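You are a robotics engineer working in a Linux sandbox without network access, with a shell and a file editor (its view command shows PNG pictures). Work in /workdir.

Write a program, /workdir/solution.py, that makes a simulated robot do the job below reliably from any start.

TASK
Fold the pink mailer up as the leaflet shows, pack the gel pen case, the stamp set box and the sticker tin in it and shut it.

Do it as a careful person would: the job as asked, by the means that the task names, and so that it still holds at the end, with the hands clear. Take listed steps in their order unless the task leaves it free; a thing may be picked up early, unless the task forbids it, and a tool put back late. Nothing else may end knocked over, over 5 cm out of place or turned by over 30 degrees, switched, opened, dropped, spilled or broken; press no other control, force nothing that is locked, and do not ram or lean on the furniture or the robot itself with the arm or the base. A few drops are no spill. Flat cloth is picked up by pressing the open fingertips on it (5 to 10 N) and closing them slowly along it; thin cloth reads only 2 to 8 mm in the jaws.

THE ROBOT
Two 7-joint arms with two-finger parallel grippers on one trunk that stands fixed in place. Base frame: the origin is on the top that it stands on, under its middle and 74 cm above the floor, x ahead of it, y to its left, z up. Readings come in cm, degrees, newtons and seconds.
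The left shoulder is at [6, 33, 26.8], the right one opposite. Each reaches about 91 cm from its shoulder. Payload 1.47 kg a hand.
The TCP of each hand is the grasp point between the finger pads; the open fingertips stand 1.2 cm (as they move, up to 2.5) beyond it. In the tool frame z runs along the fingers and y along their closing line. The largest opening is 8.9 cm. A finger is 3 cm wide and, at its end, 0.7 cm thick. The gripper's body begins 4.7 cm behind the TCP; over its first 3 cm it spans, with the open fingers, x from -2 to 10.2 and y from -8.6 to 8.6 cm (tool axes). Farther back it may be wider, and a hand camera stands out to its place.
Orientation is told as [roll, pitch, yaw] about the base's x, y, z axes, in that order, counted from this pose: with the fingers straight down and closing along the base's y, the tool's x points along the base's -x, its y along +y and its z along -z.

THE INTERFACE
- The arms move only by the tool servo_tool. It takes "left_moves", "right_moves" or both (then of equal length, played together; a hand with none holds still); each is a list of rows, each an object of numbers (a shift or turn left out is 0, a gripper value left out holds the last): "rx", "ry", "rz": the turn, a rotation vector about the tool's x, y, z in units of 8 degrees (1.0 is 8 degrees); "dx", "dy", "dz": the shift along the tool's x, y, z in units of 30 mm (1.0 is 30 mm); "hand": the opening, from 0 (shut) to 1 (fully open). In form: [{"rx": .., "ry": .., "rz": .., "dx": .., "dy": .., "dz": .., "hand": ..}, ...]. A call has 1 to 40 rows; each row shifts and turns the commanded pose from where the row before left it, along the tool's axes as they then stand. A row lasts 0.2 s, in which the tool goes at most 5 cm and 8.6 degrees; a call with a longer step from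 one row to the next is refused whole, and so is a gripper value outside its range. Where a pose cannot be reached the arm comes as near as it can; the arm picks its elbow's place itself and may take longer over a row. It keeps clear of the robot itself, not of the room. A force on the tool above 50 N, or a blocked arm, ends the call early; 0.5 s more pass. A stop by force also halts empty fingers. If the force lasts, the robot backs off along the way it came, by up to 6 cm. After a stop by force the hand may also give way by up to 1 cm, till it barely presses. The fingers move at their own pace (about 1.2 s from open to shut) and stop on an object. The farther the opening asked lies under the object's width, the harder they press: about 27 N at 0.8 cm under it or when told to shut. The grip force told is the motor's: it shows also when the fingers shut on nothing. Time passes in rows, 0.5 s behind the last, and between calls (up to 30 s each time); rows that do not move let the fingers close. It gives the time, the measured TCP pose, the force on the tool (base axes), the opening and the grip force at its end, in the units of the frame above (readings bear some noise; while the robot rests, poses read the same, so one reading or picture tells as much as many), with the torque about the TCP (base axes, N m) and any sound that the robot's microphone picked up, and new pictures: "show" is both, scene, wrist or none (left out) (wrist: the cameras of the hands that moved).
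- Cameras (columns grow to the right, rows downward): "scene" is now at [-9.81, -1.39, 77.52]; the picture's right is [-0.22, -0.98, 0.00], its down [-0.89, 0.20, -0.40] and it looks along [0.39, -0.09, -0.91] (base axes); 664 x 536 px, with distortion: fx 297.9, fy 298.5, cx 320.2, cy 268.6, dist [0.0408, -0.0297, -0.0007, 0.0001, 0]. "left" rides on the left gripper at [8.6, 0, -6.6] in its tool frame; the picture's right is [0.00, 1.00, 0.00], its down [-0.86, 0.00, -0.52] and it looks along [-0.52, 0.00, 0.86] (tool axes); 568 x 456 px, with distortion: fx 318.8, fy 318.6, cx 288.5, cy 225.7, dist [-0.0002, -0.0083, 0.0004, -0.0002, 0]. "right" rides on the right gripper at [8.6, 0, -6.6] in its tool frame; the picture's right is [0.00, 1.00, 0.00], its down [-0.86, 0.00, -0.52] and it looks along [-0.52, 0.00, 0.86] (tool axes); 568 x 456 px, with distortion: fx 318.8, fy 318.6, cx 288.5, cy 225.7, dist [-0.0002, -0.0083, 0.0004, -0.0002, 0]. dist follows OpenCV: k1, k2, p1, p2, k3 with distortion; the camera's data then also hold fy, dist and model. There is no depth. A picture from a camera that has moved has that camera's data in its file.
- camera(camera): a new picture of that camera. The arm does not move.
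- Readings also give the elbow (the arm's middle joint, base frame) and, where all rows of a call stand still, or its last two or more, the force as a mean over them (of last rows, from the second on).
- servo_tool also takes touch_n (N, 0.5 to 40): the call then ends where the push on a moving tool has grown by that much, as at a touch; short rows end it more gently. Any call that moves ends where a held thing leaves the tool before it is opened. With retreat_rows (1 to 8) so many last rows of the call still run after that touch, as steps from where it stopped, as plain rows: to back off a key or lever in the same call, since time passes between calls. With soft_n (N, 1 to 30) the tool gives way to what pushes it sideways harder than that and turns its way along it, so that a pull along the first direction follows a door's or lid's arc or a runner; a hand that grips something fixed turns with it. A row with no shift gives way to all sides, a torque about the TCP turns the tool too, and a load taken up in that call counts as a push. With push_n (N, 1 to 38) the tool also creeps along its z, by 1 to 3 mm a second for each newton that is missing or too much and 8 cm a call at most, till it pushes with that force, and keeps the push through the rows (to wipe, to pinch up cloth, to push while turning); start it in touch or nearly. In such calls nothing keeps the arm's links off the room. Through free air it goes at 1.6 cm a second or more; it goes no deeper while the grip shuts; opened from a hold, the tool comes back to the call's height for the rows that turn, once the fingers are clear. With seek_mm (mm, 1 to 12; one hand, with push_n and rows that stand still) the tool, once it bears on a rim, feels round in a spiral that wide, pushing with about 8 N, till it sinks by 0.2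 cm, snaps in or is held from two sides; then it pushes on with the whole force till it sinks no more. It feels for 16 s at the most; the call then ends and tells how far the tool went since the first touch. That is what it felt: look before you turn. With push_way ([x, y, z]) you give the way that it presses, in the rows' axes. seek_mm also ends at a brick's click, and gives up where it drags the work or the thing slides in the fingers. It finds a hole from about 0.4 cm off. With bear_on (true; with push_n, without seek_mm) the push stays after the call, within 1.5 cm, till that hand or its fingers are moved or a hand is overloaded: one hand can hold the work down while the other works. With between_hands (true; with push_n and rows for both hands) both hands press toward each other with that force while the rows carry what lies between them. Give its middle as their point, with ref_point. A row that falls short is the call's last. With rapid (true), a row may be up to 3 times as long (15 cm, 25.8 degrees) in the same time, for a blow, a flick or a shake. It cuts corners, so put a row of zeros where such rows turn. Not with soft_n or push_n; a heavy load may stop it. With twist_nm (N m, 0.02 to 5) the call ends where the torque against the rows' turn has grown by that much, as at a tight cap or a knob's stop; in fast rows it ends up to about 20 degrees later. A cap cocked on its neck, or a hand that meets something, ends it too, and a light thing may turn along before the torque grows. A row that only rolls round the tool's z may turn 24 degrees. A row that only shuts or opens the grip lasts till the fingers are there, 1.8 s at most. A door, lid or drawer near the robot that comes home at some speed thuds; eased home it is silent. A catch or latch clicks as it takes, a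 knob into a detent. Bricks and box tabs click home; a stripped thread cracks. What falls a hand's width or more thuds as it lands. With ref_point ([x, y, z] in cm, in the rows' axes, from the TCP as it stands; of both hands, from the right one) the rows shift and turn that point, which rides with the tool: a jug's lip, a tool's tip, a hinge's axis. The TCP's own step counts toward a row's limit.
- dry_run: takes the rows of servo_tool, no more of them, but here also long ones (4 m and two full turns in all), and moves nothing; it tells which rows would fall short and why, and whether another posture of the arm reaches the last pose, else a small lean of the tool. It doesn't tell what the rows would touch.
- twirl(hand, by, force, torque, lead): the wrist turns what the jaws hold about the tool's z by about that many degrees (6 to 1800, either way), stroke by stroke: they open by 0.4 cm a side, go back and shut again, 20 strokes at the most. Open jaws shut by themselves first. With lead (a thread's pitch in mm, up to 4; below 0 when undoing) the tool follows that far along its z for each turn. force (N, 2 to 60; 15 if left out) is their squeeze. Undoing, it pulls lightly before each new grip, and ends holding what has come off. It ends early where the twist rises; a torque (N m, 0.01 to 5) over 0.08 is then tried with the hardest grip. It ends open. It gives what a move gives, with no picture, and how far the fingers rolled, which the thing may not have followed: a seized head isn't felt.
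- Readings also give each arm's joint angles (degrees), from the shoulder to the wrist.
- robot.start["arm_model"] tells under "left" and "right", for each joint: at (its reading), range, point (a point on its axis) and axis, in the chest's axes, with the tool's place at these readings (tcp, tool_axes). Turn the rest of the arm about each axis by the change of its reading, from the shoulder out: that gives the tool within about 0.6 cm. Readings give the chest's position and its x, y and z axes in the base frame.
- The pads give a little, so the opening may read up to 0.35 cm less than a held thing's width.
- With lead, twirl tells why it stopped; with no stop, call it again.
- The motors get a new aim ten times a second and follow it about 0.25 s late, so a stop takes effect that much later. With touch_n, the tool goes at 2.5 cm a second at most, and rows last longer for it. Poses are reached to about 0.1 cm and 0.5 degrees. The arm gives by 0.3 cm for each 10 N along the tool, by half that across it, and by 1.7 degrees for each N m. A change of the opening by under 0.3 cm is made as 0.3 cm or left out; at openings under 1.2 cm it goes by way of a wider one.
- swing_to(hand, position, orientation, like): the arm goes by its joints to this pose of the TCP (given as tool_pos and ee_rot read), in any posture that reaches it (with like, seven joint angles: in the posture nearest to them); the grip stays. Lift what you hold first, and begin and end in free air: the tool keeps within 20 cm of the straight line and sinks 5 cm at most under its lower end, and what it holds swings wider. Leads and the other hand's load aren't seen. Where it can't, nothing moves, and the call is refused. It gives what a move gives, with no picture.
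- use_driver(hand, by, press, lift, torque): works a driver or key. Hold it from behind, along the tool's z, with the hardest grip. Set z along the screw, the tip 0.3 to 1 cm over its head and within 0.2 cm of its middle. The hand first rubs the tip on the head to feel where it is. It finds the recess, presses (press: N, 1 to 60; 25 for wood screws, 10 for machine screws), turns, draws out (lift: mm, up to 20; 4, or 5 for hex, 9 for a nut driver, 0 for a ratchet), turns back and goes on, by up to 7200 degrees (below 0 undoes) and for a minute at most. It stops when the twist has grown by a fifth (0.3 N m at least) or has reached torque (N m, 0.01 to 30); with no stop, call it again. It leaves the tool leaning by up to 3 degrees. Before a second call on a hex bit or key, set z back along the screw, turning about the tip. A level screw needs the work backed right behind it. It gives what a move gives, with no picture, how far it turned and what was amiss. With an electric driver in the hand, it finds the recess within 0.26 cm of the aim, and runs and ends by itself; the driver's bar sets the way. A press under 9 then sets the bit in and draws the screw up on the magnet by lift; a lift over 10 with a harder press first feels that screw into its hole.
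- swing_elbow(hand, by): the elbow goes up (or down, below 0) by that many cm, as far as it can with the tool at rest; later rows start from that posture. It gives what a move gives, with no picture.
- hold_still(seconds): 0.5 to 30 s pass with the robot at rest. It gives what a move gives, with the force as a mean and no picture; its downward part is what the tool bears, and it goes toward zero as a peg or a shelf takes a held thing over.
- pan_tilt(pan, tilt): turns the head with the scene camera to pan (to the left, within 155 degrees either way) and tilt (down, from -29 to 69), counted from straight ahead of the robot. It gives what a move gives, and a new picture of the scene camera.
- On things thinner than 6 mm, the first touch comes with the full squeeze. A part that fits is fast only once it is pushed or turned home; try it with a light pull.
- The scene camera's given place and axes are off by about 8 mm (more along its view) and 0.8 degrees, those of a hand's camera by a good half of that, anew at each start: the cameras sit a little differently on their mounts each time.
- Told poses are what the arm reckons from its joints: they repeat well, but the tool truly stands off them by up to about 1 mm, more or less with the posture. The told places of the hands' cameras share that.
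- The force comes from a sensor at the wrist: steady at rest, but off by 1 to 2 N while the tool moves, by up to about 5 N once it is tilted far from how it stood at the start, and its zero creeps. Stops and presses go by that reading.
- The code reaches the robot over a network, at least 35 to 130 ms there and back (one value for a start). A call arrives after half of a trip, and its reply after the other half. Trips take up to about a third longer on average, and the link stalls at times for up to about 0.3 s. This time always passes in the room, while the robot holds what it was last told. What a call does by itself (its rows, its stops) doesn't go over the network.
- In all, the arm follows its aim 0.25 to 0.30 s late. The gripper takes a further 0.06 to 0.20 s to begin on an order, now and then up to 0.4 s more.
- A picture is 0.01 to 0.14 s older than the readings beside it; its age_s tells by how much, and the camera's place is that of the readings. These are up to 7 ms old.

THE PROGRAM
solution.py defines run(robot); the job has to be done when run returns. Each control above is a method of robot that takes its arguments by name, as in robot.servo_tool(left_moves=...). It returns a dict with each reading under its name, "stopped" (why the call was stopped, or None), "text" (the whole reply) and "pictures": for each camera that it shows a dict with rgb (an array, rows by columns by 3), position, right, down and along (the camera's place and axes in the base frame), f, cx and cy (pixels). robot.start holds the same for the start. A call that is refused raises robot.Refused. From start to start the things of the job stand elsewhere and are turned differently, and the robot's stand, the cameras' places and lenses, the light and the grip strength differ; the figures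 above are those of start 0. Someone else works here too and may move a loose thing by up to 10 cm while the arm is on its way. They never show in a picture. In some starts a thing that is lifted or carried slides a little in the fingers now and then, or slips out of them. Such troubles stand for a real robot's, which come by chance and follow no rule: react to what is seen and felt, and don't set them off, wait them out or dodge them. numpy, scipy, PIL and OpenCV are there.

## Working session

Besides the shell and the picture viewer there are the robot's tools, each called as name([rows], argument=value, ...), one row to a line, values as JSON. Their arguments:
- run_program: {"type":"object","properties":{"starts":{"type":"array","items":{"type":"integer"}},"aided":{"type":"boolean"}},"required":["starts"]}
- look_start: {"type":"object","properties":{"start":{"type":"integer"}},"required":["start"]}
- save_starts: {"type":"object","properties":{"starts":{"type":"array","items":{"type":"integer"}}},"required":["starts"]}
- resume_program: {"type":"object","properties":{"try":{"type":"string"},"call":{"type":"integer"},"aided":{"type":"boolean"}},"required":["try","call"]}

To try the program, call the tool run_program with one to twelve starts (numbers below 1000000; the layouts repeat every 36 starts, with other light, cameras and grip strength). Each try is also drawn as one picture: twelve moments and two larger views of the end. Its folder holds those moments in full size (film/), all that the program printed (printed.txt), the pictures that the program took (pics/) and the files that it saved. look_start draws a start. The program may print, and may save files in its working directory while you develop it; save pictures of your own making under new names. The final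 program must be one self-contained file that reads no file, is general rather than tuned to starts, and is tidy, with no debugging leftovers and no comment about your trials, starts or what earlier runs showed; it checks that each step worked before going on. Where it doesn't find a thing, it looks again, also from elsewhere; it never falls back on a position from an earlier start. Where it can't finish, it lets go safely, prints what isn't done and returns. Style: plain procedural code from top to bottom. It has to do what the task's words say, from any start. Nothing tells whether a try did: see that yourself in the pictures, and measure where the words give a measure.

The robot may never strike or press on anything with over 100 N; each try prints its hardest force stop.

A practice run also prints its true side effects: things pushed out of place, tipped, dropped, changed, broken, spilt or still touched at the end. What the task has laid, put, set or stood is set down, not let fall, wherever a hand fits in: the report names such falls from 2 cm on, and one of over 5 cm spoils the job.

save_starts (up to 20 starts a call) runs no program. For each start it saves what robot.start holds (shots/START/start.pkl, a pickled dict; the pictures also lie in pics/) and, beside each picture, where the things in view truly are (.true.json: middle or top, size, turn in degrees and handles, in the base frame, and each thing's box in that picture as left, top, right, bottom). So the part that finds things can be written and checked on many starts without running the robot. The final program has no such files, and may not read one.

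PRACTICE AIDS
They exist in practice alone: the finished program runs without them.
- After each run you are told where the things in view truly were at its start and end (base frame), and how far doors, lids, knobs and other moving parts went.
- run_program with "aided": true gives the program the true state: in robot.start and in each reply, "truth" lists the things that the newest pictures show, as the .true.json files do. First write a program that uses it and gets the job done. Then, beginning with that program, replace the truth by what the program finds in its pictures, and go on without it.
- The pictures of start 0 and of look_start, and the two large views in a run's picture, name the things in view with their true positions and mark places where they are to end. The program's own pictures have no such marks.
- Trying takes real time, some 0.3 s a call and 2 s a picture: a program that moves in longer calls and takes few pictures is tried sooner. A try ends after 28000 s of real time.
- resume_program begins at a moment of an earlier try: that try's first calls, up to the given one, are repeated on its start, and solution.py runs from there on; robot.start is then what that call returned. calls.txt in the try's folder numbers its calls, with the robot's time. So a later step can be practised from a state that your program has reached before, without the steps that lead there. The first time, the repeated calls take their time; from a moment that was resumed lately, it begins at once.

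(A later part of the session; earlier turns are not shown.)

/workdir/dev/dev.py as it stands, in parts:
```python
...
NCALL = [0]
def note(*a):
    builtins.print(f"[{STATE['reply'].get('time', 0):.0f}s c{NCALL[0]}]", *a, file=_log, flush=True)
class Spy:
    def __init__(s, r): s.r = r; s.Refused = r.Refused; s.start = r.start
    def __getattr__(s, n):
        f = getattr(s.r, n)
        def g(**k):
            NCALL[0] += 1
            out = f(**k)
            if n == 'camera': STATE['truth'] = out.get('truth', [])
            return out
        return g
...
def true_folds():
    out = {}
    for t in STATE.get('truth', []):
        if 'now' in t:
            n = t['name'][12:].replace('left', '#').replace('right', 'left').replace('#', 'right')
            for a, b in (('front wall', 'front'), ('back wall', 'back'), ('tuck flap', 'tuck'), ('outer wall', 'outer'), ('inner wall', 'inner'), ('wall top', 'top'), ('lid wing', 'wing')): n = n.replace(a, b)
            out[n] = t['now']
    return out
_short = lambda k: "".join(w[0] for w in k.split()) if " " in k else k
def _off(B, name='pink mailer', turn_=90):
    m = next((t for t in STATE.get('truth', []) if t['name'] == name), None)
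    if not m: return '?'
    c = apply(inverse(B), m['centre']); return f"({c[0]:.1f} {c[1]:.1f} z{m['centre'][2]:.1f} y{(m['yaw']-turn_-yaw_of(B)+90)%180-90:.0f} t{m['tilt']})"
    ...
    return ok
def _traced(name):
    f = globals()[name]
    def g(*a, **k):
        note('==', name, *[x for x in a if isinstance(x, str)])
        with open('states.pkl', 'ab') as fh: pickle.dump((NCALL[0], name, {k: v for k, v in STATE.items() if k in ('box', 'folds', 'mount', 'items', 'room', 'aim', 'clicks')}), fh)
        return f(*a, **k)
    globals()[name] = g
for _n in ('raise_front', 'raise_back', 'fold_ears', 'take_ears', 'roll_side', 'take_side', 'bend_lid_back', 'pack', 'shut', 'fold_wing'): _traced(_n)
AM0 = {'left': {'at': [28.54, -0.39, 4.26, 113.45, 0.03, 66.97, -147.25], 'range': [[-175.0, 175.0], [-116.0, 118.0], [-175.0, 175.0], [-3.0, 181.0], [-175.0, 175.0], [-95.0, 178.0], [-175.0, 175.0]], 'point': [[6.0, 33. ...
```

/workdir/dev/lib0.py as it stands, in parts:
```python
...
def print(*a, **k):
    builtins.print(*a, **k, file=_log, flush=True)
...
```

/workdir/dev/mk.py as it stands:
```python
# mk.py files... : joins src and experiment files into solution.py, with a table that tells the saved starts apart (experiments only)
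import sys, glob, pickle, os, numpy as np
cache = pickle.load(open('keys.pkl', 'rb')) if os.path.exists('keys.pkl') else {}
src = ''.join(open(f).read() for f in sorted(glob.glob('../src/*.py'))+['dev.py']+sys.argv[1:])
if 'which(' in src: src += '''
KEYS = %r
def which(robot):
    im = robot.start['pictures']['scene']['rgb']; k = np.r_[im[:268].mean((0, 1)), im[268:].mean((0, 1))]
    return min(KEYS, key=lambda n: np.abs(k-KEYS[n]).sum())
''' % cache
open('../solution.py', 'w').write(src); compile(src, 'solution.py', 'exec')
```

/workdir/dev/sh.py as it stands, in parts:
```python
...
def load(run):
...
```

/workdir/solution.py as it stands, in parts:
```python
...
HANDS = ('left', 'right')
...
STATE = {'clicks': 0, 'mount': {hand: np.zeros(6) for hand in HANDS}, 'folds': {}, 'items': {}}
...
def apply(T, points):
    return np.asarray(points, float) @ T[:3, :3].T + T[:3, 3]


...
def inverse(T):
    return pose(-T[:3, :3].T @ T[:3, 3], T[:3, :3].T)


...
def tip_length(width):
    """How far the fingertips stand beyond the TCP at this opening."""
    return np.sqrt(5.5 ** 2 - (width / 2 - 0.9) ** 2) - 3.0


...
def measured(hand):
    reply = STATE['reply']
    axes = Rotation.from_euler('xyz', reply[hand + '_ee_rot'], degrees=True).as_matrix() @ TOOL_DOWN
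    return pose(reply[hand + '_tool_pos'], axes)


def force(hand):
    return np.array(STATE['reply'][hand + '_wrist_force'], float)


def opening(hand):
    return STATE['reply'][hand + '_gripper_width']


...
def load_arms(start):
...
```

```bash
cd /workdir; cat runs/049_start37/log.txt; cat dev/sh.py dev/mont.py
```

```text
[30s c13] look r ok 0.83 moved(-0.6 0.1 -0) | true (0.1 -0.3 z0.2 y1 t0)
[33s c15] look r ok 0.93 moved(0.6 -0.2 -0) | true (-0.5 -0.1 z0.2 y1 t0)
[36s c17] look l ok 0.74 moved(-1.0 -0.3 -0) | true (0.5 0.2 z0.2 y1 t0)
[40s c19] look l ok 0.94 moved(0.5 -0.3 0) | true (0.0 0.5 z0.2 y1 t0)
[40s c19] calibrated 4 0.96 {'left': array([-0.4,  0. , -0.4, -0.1,  0.1, -0.1]), 'right': array([ 0.1,  0.3,  0.4, -0. ,  0. , -0.2])}
[40s c19] == raise_front right
[47s c22] look r ok 0.94 moved(-0.0 -0.0 0) | true (-0.1 0.0 z0.2 y0 t0)
[53s c28] look r ok 0.95 moved(0.1 -0.1 -0) | true (-0.0 0.1 z0.2 y-1 t0)
[69s c39] plan tuck 4 [array([ 40., -19.,  -0.])] (np.float64(0.4414213562373095), np.float64(0.03256160409997019))
[76s c41] == raise_back right
[79s c44] look l ok 0.96 moved(0.2 -0.2 -0) | true (-0.1 0.0 z0.2 y-0 t0)
[110s c56] look l ok 0.93 moved(-0.1 -0.1 0) back=66 | true (-0.1 0.1 z0.2 y1 t0) back=66
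[110s c56] plan inner 0 [] (np.float64(0.0), np.float64(0.03056804447068349))
[110s c56] == fold_ears left
[136s c64] look l ok 0.91 moved(-0.0 0.1 -0) back=79 | true (-0.1 -0.1 z0.2 y1 t0) back=78
[136s c64] == take_ears left
[146s c71]   press 1.3 14 2.05
[148s c73]   press 1.0 16 1.85
[150s c75]   press 0.7 19 1.72
[152s c77]   press 0.4 21 1.53
[153s c79]   press 0.1 22 1.28
[155s c81]   press -0.2 22 1.03
[157s c83]   press -0.5 24 0.77
[168s c86] short: right 35.5 [-100.8  -57.5   72.6  127.6   66.9   98.1  175.5] ['right hand out of reach, approached as far as the arm can: row 20 (row 20: the arm would meet the other arm; short by 0.4 cm and 7.0 degrees)', "right joints allow a turn about the tool's z of: [0.0, -360.0]"]
[173s c89] look r ok 0.89 moved(-0.2 -0.1 0) back=95 | true (-0.1 0.1 z0.2 y1 t0) back=92
[173s c89] == fold_ears right
[193s c96] look r ok 0.89 moved(-0.1 -0.0 -0) back=94 | true (-0.1 0.1 z0.2 y-0 t0) back=92
[193s c96] == roll_side right
[211s c106] stopped: stopped in row 4 (right hand): the held thing left the tool; the commanded pose is now the measured one
[220s c115] side right width 4.99 clicks 0
[220s c115] == take_side right
[227s c120] TROUBLE the mailer has slipped from the right hand
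import pickle, cv2, numpy as np, glob
def load(run):
    out=[]
    for d in sorted(glob.glob(f'/workdir/runs/{run}*')):
        try:
            with open(d+'/shots.pkl','rb') as f:
                while 1:
                    s=pickle.load(f); s['rgb']=cv2.imdecode(np.frombuffer(s['png'],np.uint8),1); s['run']=d.split('/')[-1]; out.append(s)
        except (EOFError,FileNotFoundError): pass
    return out
def sheet(ims,cols,sc=1.0,path='/workdir/v/a.png'):
    ims=[cv2.resize(np.ascontiguousarray(i),None,fx=sc,fy=sc,interpolation=cv2.INTER_AREA) for i in ims]
    while len(ims)%cols: ims.append(ims[0]*0)
    cv2.imwrite(path,np.vstack([np.hstack(ims[k:k+cols]) for k in range(0,len(ims),cols)])[...,::-1])
import sys
from PIL import Image, ImageDraw
# mont.py out cols scale files...
out, cols, sc = sys.argv[1], int(sys.argv[2]), float(sys.argv[3])
ims = [Image.open(f).convert('RGB') for f in sys.argv[4:]]
ims = [i.resize((int(i.width*sc), int(i.height*sc)), Image.LANCZOS) for i in ims]
w, h = max(i.width for i in ims), max(i.height for i in ims)
W = Image.new('RGB', (w*cols, h*((len(ims)+cols-1)//cols)))
for k, (i, f) in enumerate(zip(ims, sys.argv[4:])):
    ImageDraw.Draw(i).text((3, 3), f.split('/')[-1], fill=(255, 255, 0)); W.paste(i, ((k % cols)*w, (k//cols)*h))
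W.save(out)
```

View /workdir/runs/049_start37/film.png

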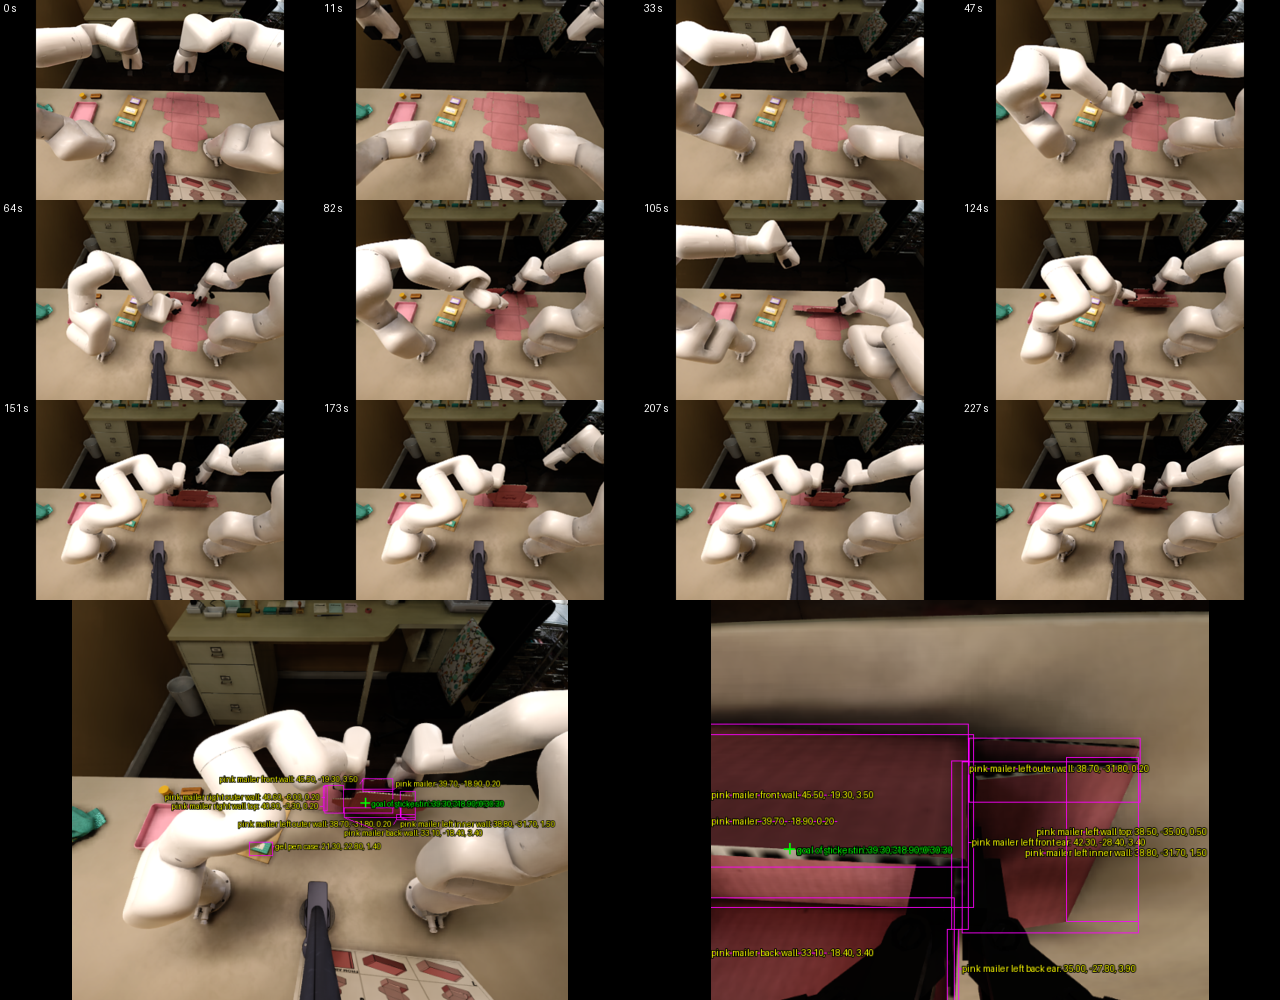

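```bash
cd /workdir; sed -n 84,122p runs/049_start37/calls.txt | cut -c1-220; cat dev/f5.py
```

```text
84 160.7 s hold_still
85 162.4 s servo_tool
86 167.8 s servo_tool
87 172.5 s swing_to
88 173.3 s servo_tool
89 173.4 s camera
90 177.0 s servo_tool
91 180.6 s hold_still
92 184.9 s servo_tool
93 188.5 s hold_still
94 190.9 s servo_tool
95 192.7 s servo_tool
96 192.7 s camera
97 194.6 s servo_tool
98 195.9 s servo_tool
99 197.9 s servo_tool
100 199.1 s servo_tool
101 201.7 s servo_tool
102 206.9 s servo_tool
103 207.9 s servo_tool
104 208.7 s servo_tool
105 209.6 s servo_tool
106 211.4 s servo_tool
107 212.2 s servo_tool
108 213.2 s servo_tool
109 213.9 s servo_tool
110 214.9 s servo_tool
111 215.9 s servo_tool
112 216.9 s servo_tool
113 217.9 s servo_tool
114 218.7 s servo_tool
115 219.5 s servo_tool
116 220.8 s servo_tool
117 221.8 s servo_tool
118 223.0 s servo_tool
119 225.1 s servo_tool
120 226.8 s servo_tool
def roller(s, v, z, lean, width, u=0.5):
    axes = tool_axes(Z * cos(lean) + s * Y * sin(lean), X)
    return fingers_at([u, s * v, z], axes, width, (0, -s * np.sign(axes[1, 1]) * width / 2))
def finger(s, point, lean=52, back=0.0):
    return fingers_at(np.asarray(point) * [1, s, 1], turn(Z, s * back) @ tool_axes(Z * cos(lean) + s * Y * sin(lean), X))
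EAR_SWEEP = [(-2.6, 13.3), (1.0, 13.1), (3.5, 11.6), (5.2, 9.6), (5.0, 7.5), (4.0, 5.9), (2.9, 5.2)]
def ear_spot(end, inside, v, wall, up):
    return [end * (HALF_DEPTH + up * cos(wall) - inside * sin(wall)), v, CARD / 2 + up * sin(wall) + max(0, inside - 1.5) * cos(wall)]
def ears(B, h):
    s = SIDE[h]; P = lambda pts, **k: placed(B, [finger(s, p, **k) for p in pts])
    move(h, P([(8.4, 16, 10)]))
    move(h, P([ear_spot(1, e, v, 90, 3) for e, v in EAR_SWEEP])); wait(3); peek(); st('front ear', B)
    move(h, P([(1.0, 6, 3), (0, 9, 3.5), (0, 12, 5), (-1, 17.5, 4), (-9.5, 17.5, 3)]))
    way = [ear_spot(-1, e, v, 70, 1.5) for e, v in [(-3.3, 13.3)] + EAR_SWEEP[1:]]
    move(h, P(way[:1])); peek(); st('behind', B)
    move(h, P(way[1:]))
    wait(3); peek(); st('back ear', B)
    move(h, P([(-2.2, 5.4, 3), (-1.5, 5.4, 9), (-1, 17.5, 11)])); peek(); st('out', B)
    move(h, P([(-15, 17.5, 12), (-15, 12.8, 12), (-6.0, 12.8, 13.5)])); peek(); st('upright', B)
    move(h, P([(-11, 12.8, 13.5), (-11, 17, 13.5)])); peek(); st('free', B)
def side(B, h, G):
    s = SIDE[h]; o = OTHER[h]; P = lambda *rows: placed(B, [roller(s, *r) for r in rows])
    move(h, P((26, 10, 45, 0)))
    move(o, [(B @ about([0, -s * HALF_WIDTH, 0], s * X, 12) @ G, 0.0)], 1.0, 3); peek(); st('rocked', B)
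    move(h, P((25, 1.5, 50, 0), (21.8, 1.5, 50, 0)), 1.5); st('under', B)
    move(o, [(B @ G, 0.0)], 1.0, 3); peek(); st('level', B)
    for a in (25, 40, 55, 70, 85):
        move(h, P((9.7 + 12.3 * cos(a), 12.3 * sin(a), 45, np.interp(a, [10, 85], [0, 5.5]))), 2.0); peek(); st('up', B)
    move(h, P((8.6, 11.7, 45, 5.5), (7.0, 10.6, 43, 5.5), (5.85, 9.4, 40, 5.5)), 1.0); peek(); st('b60', B)
    move(h, P((5.1, 7.6, 30, 5.5), (4.85, 4.9, 22, 5.5)), 1.0); peek(); st('b120', B)
    move(h, P((4.5, 2.9, 10, 5.5), (5.0, 2.2, 0, 4.8)), 0.7); peek(); st('b140', B)
    move(h, P(*[(9.78 - w, 2.2, 0, w) for w in np.arange(4.4, 1.2, -0.4)])); peek(); st('b170', B)
    move(h, P((8.7, 2.2, 0, 1.1))); grip(h, 0); wait(1); peek(); st('squeezed', B)
    grip(h, 3); nudge(h, 9 * Z); peek(); st('free', B)
def run(robot):
    begin(robot); B = flat_pose(39.9, -19.3, -10); G = inverse(B) @ measured('right')
    ears(B, 'left'); side(B, 'left', G)
```

```bash
cd /workdir/dev; grep -n "def side" -A22 f11.py | head -60; grep -ln "def side" f*.py; ls ../runs/049_start37 ../runs/049_start37/film
```

```text
29:def side(B, h):
30-    s = SIDE[h]; o = OTHER[h]; P = lambda *rows: placed(B, [roller(s, *r) for r in rows]); G = inverse(B) @ aim(o)[0]
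31-    move(h, P((26, 10, 45, 0)))
32-    move(o, [(B @ shift(z=1.5) @ about([0, -s * HALF_WIDTH, 0], s * X, 7) @ G, 0.0)], 1.0, 3); peek(); st('rocked', B)
33-    move(h, P((25, 1.5, 50, 0), (21.8, 1.5, 50, 0)), 1.5); st('under', B)
34-    move(o, [(B @ G, 0.0)], 1.0, 3); peek(); st('level', B)
35-    move(h, P(*[(9.7 + 12.3 * cos(a), 12.3 * sin(a), 45, np.interp(a, [10, 85], [0, 5.0])) for a in (25, 40, 55, 70, 85)]), 2.0); peek(); st('up', B)
36-    move(h, P(*ROLL), 1.0); peek(); st('plunged', B)
37-    move(h, P(*[(9.8 - w, 2.3, 0, w) for w in np.arange(3.1, 1.2, -0.3)]), 1.0); peek(); st('closing', B)
38-    move(h, P((8.75, 2.3, 0, 1.0))); grip(h, 0); peek(); st('squeezed', B)
39-    nudge(h, -0.3*Z); peek(); st('down', B)
40-    grip(h, 3); peek(); st('free', B)
41-
42-def press_top(B, h):
43-    s = SIDE[h]
44-    move(h, placed(B, [straddle(s, 9.25, 9, 3, 0.5), straddle(s, 8.8, 8.5, 0, 0.5)])); grip(h, 0)
45-    move(h, placed(B, [straddle(s, 8.8, 7.5, 0, 0.5)])); press_down(h, 22); peek(); st('top pressed', B)
46-    nudge(h, 3 * Z); peek(); st('top free', B)
47-ITEMS = [('gel pen case', 4.0, 1.6), ('stamp set box', 4.8, 1.7), ('sticker tin', 4.5, 1.6)]
48-def pack(B, h):
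49-    s = SIDE[h]; level = 0.3
50-    where = dict(truth())
51-    for name, width, height in ITEMS:
f10.py
f11.py
f3.py
f5.py
f6.py
f7.py
f8.py
f9.py
../runs/049_start37:
calls.txt
film
film.png
log.txt
pics
printed.txt
shots.pkl
solution.py
states.pkl

../runs/049_start37/film:
00_0s.png
01_11s.png
02_33s.png
03_47s.png
04_64s.png
05_82s.png
06_105s.png
07_124s.png
08_151s.png
09_173s.png
10_207s.png
11_227s.png
```

```bash
cd /workdir/dev; grep -n "def peek" -A8 dev0.py; grep -n "def st" -A12 dev0.py; grep -n "def truth" -A8 dev0.py; sed -n 1,28p f11.py
```

```text
34:def peek(c='scene'): STATE['reply'] = dict(STATE['reply'], truth=STATE['robot'].camera(camera=c).get('truth', []))
35-CALLS = [0]
36-def st(tag, B, *names):
37-    r = STATE['reply']; s = f'{tag} t{r["time"]:.0f}'
38-    for h in HANDS:
39-        p = apply(inverse(B)@measured(h), [0, 0, tip_length(opening(h))]); f = B[:3, :3].T@force(h)
40-        s += f' {h[0].upper()}({p[0]:.1f} {p[1]:.1f} {p[2]:.2f} w{opening(h):.1f} F {f[0]:.0f} {f[1]:.0f} {f[2]:.0f})'
41-    f = true_folds(); s += ' '+' '.join(f'{"".join(w[0] for w in k.split()) if " " in k else k}={v:.0f}' for k, v in f.items() if (abs(v) > 1.5 and not names) or any(n in k for n in names))
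42-    m = next((t for t in r.get('truth', []) if t['name'] == 'pink mailer'), None)
36:def st(tag, B, *names):
37-    r = STATE['reply']; s = f'{tag} t{r["time"]:.0f}'
38-    for h in HANDS:
39-        p = apply(inverse(B)@measured(h), [0, 0, tip_length(opening(h))]); f = B[:3, :3].T@force(h)
40-        s += f' {h[0].upper()}({p[0]:.1f} {p[1]:.1f} {p[2]:.2f} w{opening(h):.1f} F {f[0]:.0f} {f[1]:.0f} {f[2]:.0f})'
41-    f = true_folds(); s += ' '+' '.join(f'{"".join(w[0] for w in k.split()) if " " in k else k}={v:.0f}' for k, v in f.items() if (abs(v) > 1.5 and not names) or any(n in k for n in names))
42-    m = next((t for t in r.get('truth', []) if t['name'] == 'pink mailer'), None)
43-    if m: c = apply(inverse(B), m['centre']); s += f' box({c[0]:.1f} {c[1]:.1f} {c[2]:.1f} y{(m["yaw"]-90-yaw_of(B)+90)%180-90:.0f} t{m["tilt"]})'
44-    note(s)
45-AM0 = {'left': {'at': [28.54, -0.39, 4.26, 113.45, 0.03, 66.97, -147.25], 'range': [[-175.0, 175.0], [-116.0, 118.0], [-175.0, 175.0], [-3.0, 181.0], [-175.0, 175.0], [-95.0, 178.0], [-175.0, 175.0]], 'point': [[6.0, 33.0, 0.0], [6.0, 33.0, 0.0], [5.82, 33.1, 29.3], [10.24, 30.25, 29.34], [39.28, 11.54, 23.06], [39.28, 11.54, 23.06], [45.66, 7.42, 13.35]], 'axis': [[0.0, 0.0, -1.0], [0.4778, 0.8785, 0.0], [0.006, -0.0033, -1.0], [0.5418, 0.8405, 0.0005], [-0.7735, 0.4983, 0.3917], [0.5416, 0.8407, 0.0], [0.0005, -0.0003, 1.0]], 'slides': [False, False, False, False, False, False, False], 'tcp': [45.65, 7.43, -1.63], 'tool_axes': [[-1.0, 0.0008, 0.0005], [0.0008, 1.0, 0.0002], [-0.0005, 0.0003, -1.0]]}, 'right': {'at': [83.06, -34.81, -74.51, 118.07, -34.63, 75.37, -158.36], 'range': [[-175.0, 175.0], [-116.0, 118.0], [-175.0, 175.0], [-3.0, 181.0], [-175.0, 175.0], [-95.0, 178.0], [-175.0, 175.0]], 'point': [[6.0, -33.0, 0.0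], [6.0, -33.0, 0.0], [3.98, -49.6, 24.06], [9.14, -49.07, 24.86], [43.08, -40.38, 22.41], [43.08, -40.38, 22.41], [50.15, -37.58, 12.71]], 'axis': [[0.0, 0.0, 1.0], [-0.9927, 0.1208, 0.0], [-0.069, -0.5666, 0.8211], [-0.1696, 0.8177, 0.5501], [0.8999, 0.356, -0.2519], [-0.3679, 0.9299, 0.0], [0.0007, 0.0003, -1.0]], 'slides': [False, False, False, False, False, False, False], 'tcp': [50.16, -37.58, -2.27], 'tool_axes': [[-1.0, 0.0009, -0.0007], [0.0009, 1.0, 0.0003], [0.0007, 0.0003, -1.0]]}}
46-
47-import pickle
48-SHOTS = []
20:def truth():
21-    for t in STATE['reply'].get('truth', []): TRUE[t['name']] = t
22-    return TRUE
23-def true_box(near=None):
24-    T = truth(); m = T['pink mailer']; a = (m['yaw']-90+90) % 180-90
25-    return flat_pose(m['centre'][0], m['centre'][1], a)
26-def true_folds():
27-    out = {}
28-    for t in STATE['reply'].get('truth', []):
def roller(s, v, z, lean, width, u=0.5, ahead=4):
    axes = turn(Y, ahead) @ tool_axes(Z * cos(lean) + s * Y * sin(lean), X)
    return fingers_at([u, s * v, z], axes, width, (0, -s * np.sign(axes[1, 1]) * width / 2))
def straddle(s, v, z, width, u=0.0, ahead=4):
    return fingers_at([u, s * v, z], turn(Y, ahead) @ tool_axes(Z, X), width)
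def finger(s, point, lean=52, back=0.0):
    return fingers_at(np.asarray(point) * [1, s, 1], turn(Z, s * back) @ tool_axes(Z * cos(lean) + s * Y * sin(lean), X))
EAR_SWEEP = [(-2.6, 13.3), (1.0, 13.1), (3.5, 11.6), (5.2, 9.6), (5.0, 7.5), (4.0, 5.9), (2.9, 5.2)]
def ear_spot(end, inside, v, wall, up):
    return [end * (HALF_DEPTH + up * cos(wall) - inside * sin(wall)), v, CARD / 2 + up * sin(wall) + max(0, inside - 1.5) * cos(wall)]
def hold_ears(B, h):
    s = SIDE[h]; o = OTHER[h]
    move(h, placed(B, [finger(s, (0, 17, 13)), straddle(s, 9, 9.5, 4.0), straddle(s, 9, 1.7, 4.0, -0.2)])); peek(); st('around', B)
    move(h, placed(B, [straddle(s, 9.1, 1.7, 1.0, -0.2)]), 0.5); grip(h, 0); peek(); st('pinched', B)
    grip(o, 3); nudge(o, 8 * Z); peek(); st('other off', B)
    for z in (1.3, 0.9, 0.5):
        move(h, placed(B, [straddle(s, 9.25, z, 0, -0.1)]), 0.5); peek(); st('pressed', B)
def ears2(B, h):
    s = SIDE[h]; P = lambda pts, **k: placed(B, [finger(s, p, **k) for p in pts])
    swing(h, P([(8.4, 16, 12)])[0]); st('swung', B)
    move(h, P([ear_spot(1, e, v, 90, 3) for e, v in EAR_SWEEP])); wait(3); peek(); st('front ear', B)
    move(h, P([(1.0, 6, 3), (0, 9, 3.5), (0, 12, 5), (-1, 17.5, 4), (-9.5, 17.5, 3)]))
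    way = [ear_spot(-1, e, v, 90, 1.8) for e, v in [(-3.3, 13.3)] + EAR_SWEEP[1:]]
    move(h, P(way[:1])); peek(); st('behind', B)
    move(h, P(way[1:]))
    wait(3); peek(); st('back ear', B)
    move(h, P([(-1.8, 5.4, 3), (-1.0, 5.4, 9), (0, 17.5, 11)])); peek(); st('out', B)
ROLL = ((9.0, 11.0, 40, 5.0), (7.4, 10.0, 30, 4.8), (6.6, 8.8, 20, 4.6), (6.5, 7.0, 10, 4.5), (6.5, 5.8, 0, 4.4), (6.5, 4.2, 0, 3.9), (6.5, 2.3, 0, 3.5))
```

```bash
cd /workdir/dev; python3 - <<'E'
s=open('dev.py').read()
a=s.index('class Spy'); b=s.index('def true_folds')
s=s[:a]+'''REPLAY = None; WATCH = (); TAPE = []; STAGE = ['']
def _pack(out):
    if isinstance(out, dict) and out.get('pictures'):
        return dict(out, pictures={k: dict(p, rgb=cv2.imencode('.png', p['rgb'])[1].tobytes()) for k, p in out['pictures'].items()})
    return out
def _unpack(out):
    if isinstance(out, dict) and out.get('pictures'):
        return dict(out, pictures={k: dict(p, rgb=cv2.imdecode(np.frombuffer(p['rgb'], np.uint8), 1)) for k, p in out['pictures'].items()})
    return out
def _record(n, out):
    with open('tape.pkl', 'ab') as f: pickle.dump((n, out), f)
class Spy:
    def __init__(s, r): s.r = r; s.Refused = r.Refused; s.start = r.start
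    def __getattr__(s, n):
        f = getattr(s.r, n)
        def g(**k):
            while TAPE and TAPE[0][0] == 'peek': _record(*TAPE.pop(0)); NCALL[0] += 1
            NCALL[0] += 1
            if TAPE:
                m, out = TAPE.pop(0); assert m == n, (m, n, NCALL); _record(m, out); out = _unpack(out)
                if not TAPE: builtins.print('--- live', NCALL[0], out if isinstance(out, str) else out['time'], s.r.start['time'], file=_log, flush=True)
                if isinstance(out, str): raise s.Refused(out)
            else:
                try: out = f(**k)
                except s.Refused as why: _record(n, str(why)); raise
                _record(n, _pack(out))
            if n == 'camera': STATE['truth'] = out.get('truth', [])
            return out
        return g
def begin(robot):
    start = robot.start
    if REPLAY:
        import glob
        with open(glob.glob(f'/workdir/runs/{REPLAY[0]}*/tape.pkl')[0], 'rb') as f: TAPE.extend(pickle.load(f) for _ in range(REPLAY[1] + 1))
        start = _unpack(TAPE.pop(0)[1])
    _record('start', _pack(start))
    STATE['robot'] = Spy(robot); STATE['reply'] = start
    load_arms(start)
    STATE['aim'] = {h: (measured(h), opening(h)) for h in HANDS}
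def peek(tag='', camera='scene'):
    if TAPE: return
    NCALL[0] += 1; STATE['truth'] = STATE['robot'].r.camera(camera=camera).get('truth', []); _record('peek', None)
    B = STATE['box']; s = ' ' + tag
    for h in HANDS:
        p = apply(inverse(B) @ measured(h), [0, 0, tip_length(opening(h))]); f = B[:3, :3].T @ force(h)
        s += f' {h[0].upper()}({p[0]:.1f} {p[1]:.1f} {p[2]:.2f} w{opening(h):.1f} F {f[0]:.0f} {f[1]:.0f} {f[2]:.0f})'
    note(s, _off(B), *[f'{_short(k)}={v:.0f}' for k, v in true_folds().items() if abs(v - STATE['folds'].get(k, 0)) > 2.5])
_move_hands = move_hands
def move_hands(ways, *a, **k):
    if TAPE or STAGE[-1] not in WATCH: return _move_hands(ways, *a, **k)
    for targets in zip(*ways.values()):
        ok = _move_hands({h: [t] for h, t in zip(ways, targets)}, *a, **k); peek()
        if not ok: return False
    return True
'''+s[b:]
a=s.index('def _traced'); 
s=s[:a]+'''def _traced(name):
    f = globals()[name]
    def g(*a, **k):
        note('==', name, *[x for x in a if isinstance(x, str)]); STAGE.append(name)
        try: return f(*a, **k)
        finally: STAGE.pop()
    globals()[name] = g
for _n in TRACED: 
    if _n in globals(): _traced(_n)
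'''
s=s.replace("REPLAY = None;","TRACED = ('raise_front', 'raise_back', 'fold_ears', 'take_ears', 'roll_side', 'take_side', 'bend_lid_back', 'pack_item', 'shut', 'fold_wing', 'close_lid', 'drag')\nREPLAY = None;")
s=s.replace("def note(*a):\n","def note(*a):\n    if TAPE: return\n")
open('dev.py','w').write(s)
open('mk.py','w').write('''# mk.py [RUN:CALL] [watch=a,b] [files] : joins src and dev helpers into solution.py
import sys, glob
src = ''.join(open(f).read() for f in sorted(glob.glob('../src/*.py'))+['dev.py'])
for a in sys.argv[1:]:
    if a.startswith('watch='): src += f'WATCH = {tuple(a[6:].split(","))!r}\\n'
    elif ':' in a: src += f'REPLAY = ({a.split(":")[0]!r}, {a.split(":")[1]})\\n'
    else: src += open(a).read()
open('../solution.py', 'w').write(src); compile(src, 'solution.py', 'exec')
''')
E
python3 mk.py watch=roll_side,take_ears
```

```text
(no output)
```

run_program(starts=[37], aided=true)

```text
start 37: the program ran to its end; ended at 217 s after 143 calls; force stops 0; side effects: order box right front ear is still touched; order box left front ear is still touched; order box right back ear is still touched; order box left roll is still touched; order box left inner is still touched; picture: runs/050_start37/film.png
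truly, at the start (base frame, cm): pink mailer middle [34.3, -18.9, 0.2], turned 84.0 degrees; gel pen case middle [21.3, 22.8, 1.4], turned 74.0 degrees; pink mailer inside top [33.9, -18.8, 0.3], turned 84.0 degrees; stamp set box middle [29.5, 20.4, 1.5], turned 74.0 degrees; sticker tin middle [37.6, 18.1, 1.4], turned 74.0 degrees; order board middle [29.5, 20.4, 0.3], turned 74.0 degrees; pink mailer right inner wall middle [36.6, 1.2, 0.2], turned to 0.0 degrees (shut 90.0, open 0.0); pink mailer right outer wall middle [35.8, -6.0, 0.2], turned to -0.0 degrees (shut 90.0, open 0.0); pink mailer right front ear middle [44.5, -8.2, 0.2], turned to -0.0 degrees (shut 90.0, open 0.0); pink mailer right wall top middle [36.2, -2.4, 0.2], turned to 0.0 degrees (shut 90.0, open 0.0); pink mailer front wall middle [43.3, -19.9, 0.2], turned to 0.0 degrees (shut 90.0, open 0.0); pink mailer right back ear middle [26.7, -6.2, 0.2], turned to 0.0 degrees (shut 90.0, open 0.0); pink mailer back wall middle [25.2, -17.9, 0.2], turned to -0.0 degrees (shut 90.0, open 0.0); pink mailer right lid wing middle [17.6, -6.0, 0.2], turned to 0.0 degrees (shut 90.0, open 0.0); pink mailer left front ear middle [41.9, -31.6, 0.2], turned to -0.0 degrees (shut 90.0, open 0.0); pink mailer left outer wall middle [32.8, -31.8, 0.2], turned to -0.0 degrees (shut 90.0, open 0.0)
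truly, at the end (base frame, cm): pink mailer middle [40.5, -17.1, 0.2], turned 89.0 degrees; gel pen case middle [21.3, 22.8, 1.4], turned 74.0 degrees; pink mailer inside top [40.1, -17.1, 0.4], turned 89.0 degrees; stamp set box middle [29.5, 20.4, 1.5], turned 74.0 degrees; sticker tin middle [37.6, 18.1, 1.4], turned 74.0 degrees; pink mailer left inner wall middle [40.3, -28.8, 5.9], turned to -43.7 degrees (shut 90.0, open 0.0); pink mailer right front ear middle [43.9, -8.7, 3.4], turned to 108.4 degrees (shut 90.0, open 0.0); pink mailer left wall top middle [40.2, -31.8, 4.0], turned to 150.9 degrees (shut 90.0, open 0.0); pink mailer left outer wall middle [40.3, -29.4, 2.1], turned to 35.7 degrees (shut 90.0, open 0.0); pink mailer left front ear middle [43.4, -26.5, 3.3], turned to 87.6 degrees (shut 90.0, open 0.0); pink mailer right back ear middle [36.9, -8.5, 3.9], turned to 106.0 degrees (shut 90.0, open 0.0); pink mailer left back ear middle [36.6, -26.2, 3.7], turned to 90.9 degrees (shut 90.0, open 0.0); pink mailer right outer wall middle [40.8, -4.1, 0.4], turned to 0.5 degrees (shut 90.0, open 0.0); pink mailer front wall middle [46.2, -17.2, 3.5], turned to 92.1 degrees (shut 90.0, open 0.0); pink mailer right wall top middle [40.9, -0.4, 0.4], turned to 0.9 degrees (shut 90.0, open 0.0); pink mailer back wall middle [34.3, -17.0, 3.6], turned to 81.0 degrees (shut 90.0, open 0.0)
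truly, parts that move: pink mailer right inner wall turns from 90 (shut) to 0 (open) degrees: 0 at the start, 0 to 0.7 on the way, 0.7 at the end; pink mailer right outer wall turns from 90 (shut) to 0 (open) degrees: -0 at the start, -0.3 to 2.4 on the way, 0.5 at the end; pink mailer right front ear turns from 90 (shut) to 0 (open) degrees: -0 at the start, -0 to 164.8 on the way, 108.4 at the end; pink mailer right wall top turns from 90 (shut) to 0 (open) degrees: 0 at the start, 0 to 0.9 on the way, 0.9 at the end; pink mailer front wall turns from 90 (shut) to 0 (open) degrees: 0 at the start, -41.8 to 92.4 on the way, 92.1 at the end; pink mailer right back ear turns from 90 (shut) to 0 (open) degrees: 0 at the start, 0 to 159.8 on the way, 106 at the end; pink mailer back wall turns from 90 (shut) to 0 (open) degrees: -0 at the start, -0 to 136.7 on the way, 81 at the end; pink mailer right lid wing turns from 90 (shut) to 0 (open) degrees: 0 at the start, 0 to 1.5 on the way, 1.4 at the end
Not done: the right hand could not go its way
```

```bash
cd /workdir; sed -n '/take_ears/,$p' runs/050_start37/log.txt | cut -c1-200
```

```text
[135s c64] == take_ears left
[137s c66]   L(-0.0 8.9 9.87 w4.0 F 0 0 0) R(5.7 -3.5 3.03 w0.3 F 1 1 2) (-0.1 0.0 z0.2 y1 t0)
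[139s c68]   L(-0.2 9.0 1.97 w4.0 F 0 0 0) R(5.7 -3.5 3.03 w0.3 F 1 1 2) (-0.1 0.0 z0.2 y1 t0)
[140s c70]   L(-0.2 9.0 1.96 w1.0 F 0 -0 0) R(5.7 -3.5 3.03 w0.3 F 1 0 2) (-0.1 0.0 z0.2 y1 t0)
[144s c74]   L(-0.2 9.1 1.99 w0.3 F 0 -0 0) R(5.6 -3.5 11.05 w3.0 F 1 -0 0) (-0.3 -0.2 z0.2 y-0 t0)
[146s c76]   L(-0.1 8.9 1.97 w0.3 F -5 2 14) R(5.7 -3.5 11.01 w3.0 F 1 -0 -0) (-0.2 -0.3 z0.2 y-0 t0)
[147s c77]   press 1.3 14 1.98
[148s c79]   L(-0.0 8.9 1.91 w0.3 F -5 2 17) R(5.7 -3.5 11.01 w3.0 F 1 -0 -0) (-0.2 -0.3 z0.2 y-0 t0)
[149s c80]   press 1.0 16 1.88
[150s c82]   L(0.0 8.9 1.65 w0.3 F -5 2 18) R(5.7 -3.5 11.01 w3.0 F 1 -0 -0) (-0.2 -0.3 z0.2 y-0 t0) back=82
[151s c83]   press 0.7 19 1.65
[151s c85]   L(0.0 8.9 1.59 w0.3 F -6 4 22) R(5.7 -3.5 11.02 w3.0 F 1 0 -0) (-0.2 -0.3 z0.2 y-0 t0) back=83
[152s c86]   press 0.4 20 1.52
[153s c88]   L(0.1 8.9 1.41 w0.3 F -6 4 24) R(5.7 -3.5 11.02 w3.0 F 1 -0 -0) (-0.1 -0.3 z0.2 y-0 t0) back=85
[154s c89]   press 0.1 21 1.27
[155s c91]   L(0.2 8.9 1.12 w0.3 F -5 4 24) R(5.7 -3.5 11.02 w3.0 F 1 -0 -0) (-0.1 -0.3 z0.2 y-0 t0) back=88
[156s c92]   press -0.2 21 0.99
[157s c94]   L(0.3 8.9 0.84 w0.3 F -4 4 24) R(5.7 -3.5 11.02 w3.0 F 1 0 -0) (-0.1 -0.3 z0.2 y-0 t0) back=91
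[158s c95]   press -0.5 21 0.72
[164s c98]   L(-0.1 9.2 0.73 w0.3 F 1 1 4) R(5.7 -3.5 11.01 w3.0 F 1 0 -0) (-0.4 -0.1 z0.2 y-0 t0) back=92
[169s c99] short: right 35.7 [-100.3  -56.5   72.7  127.9   66.4   97.1  175.4] ['right hand out of reach, approached as far as the arm can: row 20 (row 20: the arm would meet the other arm; short by 
[174s c102] look r ok 0.90 moved(-0.4 -0.1 -0) back=95 | true (-0.1 0.0 z0.2 y0 t0) back=92
[174s c102] == fold_ears right
[194s c109] look r ok 0.89 moved(-0.1 0.0 -1) back=94 | true (-0.0 0.1 z0.2 y1 t0) back=92
[194s c109] == roll_side right
[196s c111]   L(0.3 9.3 0.70 w0.3 F -1 1 3) R(0.5 -26.0 10.99 w0.0 F 3 -1 1) (0.1 0.1 z0.2 y1 t0)
[197s c113]   L(0.3 9.4 2.11 w0.3 F 0 0 0) R(0.5 -26.0 10.97 w0.0 F 3 -0 1) (-0.0 0.1 z2.8 y1 t8)
[199s c115]   L(0.3 9.4 2.10 w0.3 F 0 0 0) R(0.5 -25.0 2.76 w0.0 F 3 -1 1) (0.1 0.1 z2.8 y1 t8)
[200s c117]   L(0.3 9.4 2.10 w0.3 F 0 1 0) R(0.5 -21.6 2.73 w0.0 F 3 -1 1) (0.1 0.2 z2.8 y1 t8)
[201s c119]   L(0.3 9.2 0.72 w0.3 F -0 1 3) R(0.4 -21.6 2.71 w0.0 F 3 -1 0) (0.1 -0.0 z0.2 y1 t0) ri=7 rt=8 ro=15
[203s c121]   L(0.4 9.2 0.72 w0.3 F 0 0 3) R(0.4 -21.2 4.77 w1.0 F 3 -1 0) (0.1 -0.0 z0.2 y1 t1) ri=8 rt=8 ro=24
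[204s c123]   L(0.3 9.3 0.72 w0.3 F 0 0 3) R(0.4 -19.9 7.17 w2.0 F 3 -1 0) (0.1 -0.0 z0.3 y1 t1) ri=7 rt=7 ro=38
[205s c125]   L(0.3 9.3 0.72 w0.3 F 0 1 4) R(0.4 -17.9 9.00 w3.0 F 3 -1 0) (0.1 -0.0 z0.2 y1 t0) ri=6 rt=7 ro=53
[206s c127]   L(0.4 9.5 0.72 w0.3 F 1 4 4) R(0.4 -15.6 10.24 w4.0 F 3 -4 1) (0.1 0.4 z0.3 y1 t1) ri=6 rt=7 ro=62
[207s c129]   L(0.5 9.8 0.70 w0.4 F 1 8 5) R(0.4 -13.0 10.61 w5.2 F 2 -7 -0) (0.3 0.7 z0.5 y1 t2) ri=9 rt=9 ro=60
[209s c131]   L(0.5 9.7 0.71 w0.4 F 1 6 6) R(0.4 -11.1 9.55 w5.4 F 3 -4 2) (0.2 0.6 z0.2 y1 t0) ro=67
[210s c133]   L(0.4 9.6 0.72 w0.3 F -0 4 4) R(0.4 -9.5 8.77 w4.8 F 2 -3 0) (0.1 0.5 z0.2 y1 t0) ri=-8 rt=-6 ro=74
[212s c135]   L(0.6 10.0 0.69 w0.4 F 1 10 6) R(0.6 -9.3 8.27 w4.7 F 0 -14 4) (0.2 1.2 z0.2 y1 t1) lfe=95 lbe=96 ro=67
[213s c137]   L(0.8 10.2 0.67 w0.6 F 3 12 5) R(0.8 -9.4 7.16 w4.8 F -2 -19 10) (0.4 1.8 z0.2 y1 t0) ri=10 lfe=101 rt=11 lbe=101 ro=58
[214s c139]   L(0.7 10.0 0.68 w0.5 F 2 10 5) R(0.8 -9.0 6.63 w4.5 F -4 -8 17) (0.3 1.7 z0.2 y-0 t0) ri=12 lfe=101 rt=19 lbe=101 ro=62
[215s c141]   L(0.9 10.2 0.72 w0.6 F 4 13 5) R(1.1 -9.4 5.68 w4.4 F -6 -21 31) (0.4 2.1 z0.2 y-0 t0) ri=-21 lfe=104 rt=65 lbe=104 ro=51 rfe=88
[217s c142] short: right 2.6 [-11.8  -2.   19.5 150.   -1.9  34.4  12. ] ["right joints allow a turn about the tool's z of: [160.0, -180.0]"]
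[217s c143]   L(0.9 10.2 0.79 w0.7 F 3 13 7) R(1.3 -9.3 4.05 w5.0 F -3 -24 32) (0.4 2.4 z0.2 y1 t0) ri=-44 lfe=108 rt=151 ro=36 rfe=88 lbe=106 back=81
[217s c143] TROUBLE the right hand could not go its way
```

```bash
cd /workdir/dev; cat > tape.py <<'E'
import pickle,sys,glob,numpy as np
def tape(run):
    out=[]
    with open(glob.glob(f'/workdir/runs/{run}*/tape.pkl')[0],'rb') as f:
        try:
            while 1: out.append(pickle.load(f))
        except EOFError: return out
if __name__=='__main__':
    T=tape(sys.argv[1]); h=sys.argv[2]; last=None
    for k,(n,r) in enumerate(T):
        if isinstance(r,dict) and int(sys.argv[3])<=k<=int(sys.argv[4]) and h+'_joint angles' in r:
            j=np.round(r[h+'_joint angles']).astype(int)
            if last is None or np.abs(j-last).max()>int(sys.argv[5]): print(k,n[:5],round(r['time']),j,np.round(r[h+'_tool_pos']),np.round(r[h+'_elbow'])); last=j
E
python3 tape.py 050 right 0 112 12; python3 tape.py 050 left 0 112 25
```

```text
0 start 0 [  59  -20  -21  125   -8   74 -139] [ 38. -11.  30.] [  5. -39.  56.]
4 swing 11 [ -6 -37  -1 113   1  89  -6] [ 37. -36.  47.] [ -7. -32.  53.]
8 servo 18 [ -5 -43  -1 129   3  56  -7] [ 44. -36.  47.] [-10. -32.  52.]
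10 servo 22 [  0 -25 -20 140  17  70 -18] [ 39. -37.  24.] [ -2. -35.  55.]
12 servo 29 [ 18 -55 -18 153   0  77 -77] [ 30. -30.  26.] [-14. -41.  48.]
14 servo 32 [ -2 -27 -19 141  17  71 -18] [ 38. -37.  24.] [ -3. -34.  55.]
20 servo 44 [ -8 -10  20 141   6  51 104] [ 43. -25.  14.] [  6. -31.  57.]
29 servo 54 [ -7  10  19 146  -5  27 114] [ 42. -24.   2.] [ 16. -32.  55.]
36 servo 63 [-12   0  19 150  26  44  85] [ 37. -24.   6.] [ 11. -32.  56.]
41 servo 75 [-14  19  20 126  13  51  89] [ 47. -24.   5.] [ 20. -35.  53.]
42 servo 77 [-15   8  23 142  23  31  79] [ 46. -24.   5.] [ 15. -33.  55.]
49 servo 87 [ -8 -48  19 166  34  57  79] [ 32. -24.  17.] [-12. -29.  50.]
52 servo 94 [ -1 -65  20 179  37  62  81] [ 26. -23.  13.] [-18. -31.  44.]
54 servo 108 [-14   8  23 142  24  31  78] [ 46. -24.   5.] [ 15. -33.  55.]
73 servo 144 [-15  -4  22 139  24  45  81] [ 46. -24.  13.] [  9. -32.  56.]
99 servo 169 [-100  -56   73  128   66   97  175] [ 47. -31.  19.] [ 15. -11.  44.]
100 swing 174 [-20  -8   1 124  25  73 -28] [ 46. -37.  24.] [  7. -33.  56.]
103 servo 178 [-19  17   4 140  60  60 -63] [ 43. -27.   5.] [ 19. -37.  53.]
107 servo 192 [-29   8  -7 134  42  78 -60] [ 40. -39.  12.] [ 14. -38.  55.]
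108 servo 194 [-21  -8   2 125  25  73 -28] [ 46. -38.  24.] [  7. -33.  57.]
110 servo 196 [-31  11 -10 125  31  79 -54] [ 40. -47.  13.] [ 15. -39.  55.]
0 start 0 [  40  -11  -13  124   -3   67 -152] [44. 15. 25.] [ 6. 34. 56.]
2 swing 6 [ -7 -37   0 113   2  89  -7] [37. 36. 47.] [-7. 31. 53.]
6 servo 14 [ -6 -43   0 130   5  56  -8] [44. 36. 47.] [-10.  31.  52.]
11 servo 26 [ 13  -2  22 122  30  51  11] [43. -1. 24.] [ 9. 30. 56.]
16 servo 36 [ 24  -9  27 123  18  56 -54] [32. -7. 26.] [ 5. 31. 56.]
18 servo 40 [ 14  -3  22 123  30  51  12] [42. -2. 24.] [ 9. 30. 56.]
21 servo 47 [ 36  14  32 140  41 -10  45] [ 32. -13.  11.] [14. 24. 54.]
40 servo 74 [ 23  -2  12 122  29  51  12] [42. -2. 24.] [ 9. 30. 56.]
45 servo 81 [ 38   5  22 135 -84  11  94] [ 30. -14.  15.] [11. 27. 55.]
46 servo 82 [  38   25   24  128 -124   20  130] [ 30. -14.   3.] [18. 21. 51.]
50 servo 89 [ 66 -41 -10 166 -44  20  48] [26.  1. 23.] [ 1. 47. 52.]
51 servo 92 [ 98 -14 -64 124  11  49  27] [45.  2. 26.] [11. 37. 56.]
55 servo 109 [105   9 -75 116  38  54  10] [47. -2. 24.] [ 9. 26. 56.]
57 servo 115 [ 78  38 -40 119 111  56 -43] [ 43. -12.   5.] [14. 13. 48.]
61 servo 129 [ 81   9 -53 140  90  50 -44] [41. -0. 12.] [11. 26. 55.]
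63 servo 135 [ 82   4 -50 117  32  51  14] [47. -2. 24.] [11. 28. 56.]
65 servo 137 [ 90  34 -47 100  31  62  30] [ 41. -10.  12.] [10. 14. 49.]
```

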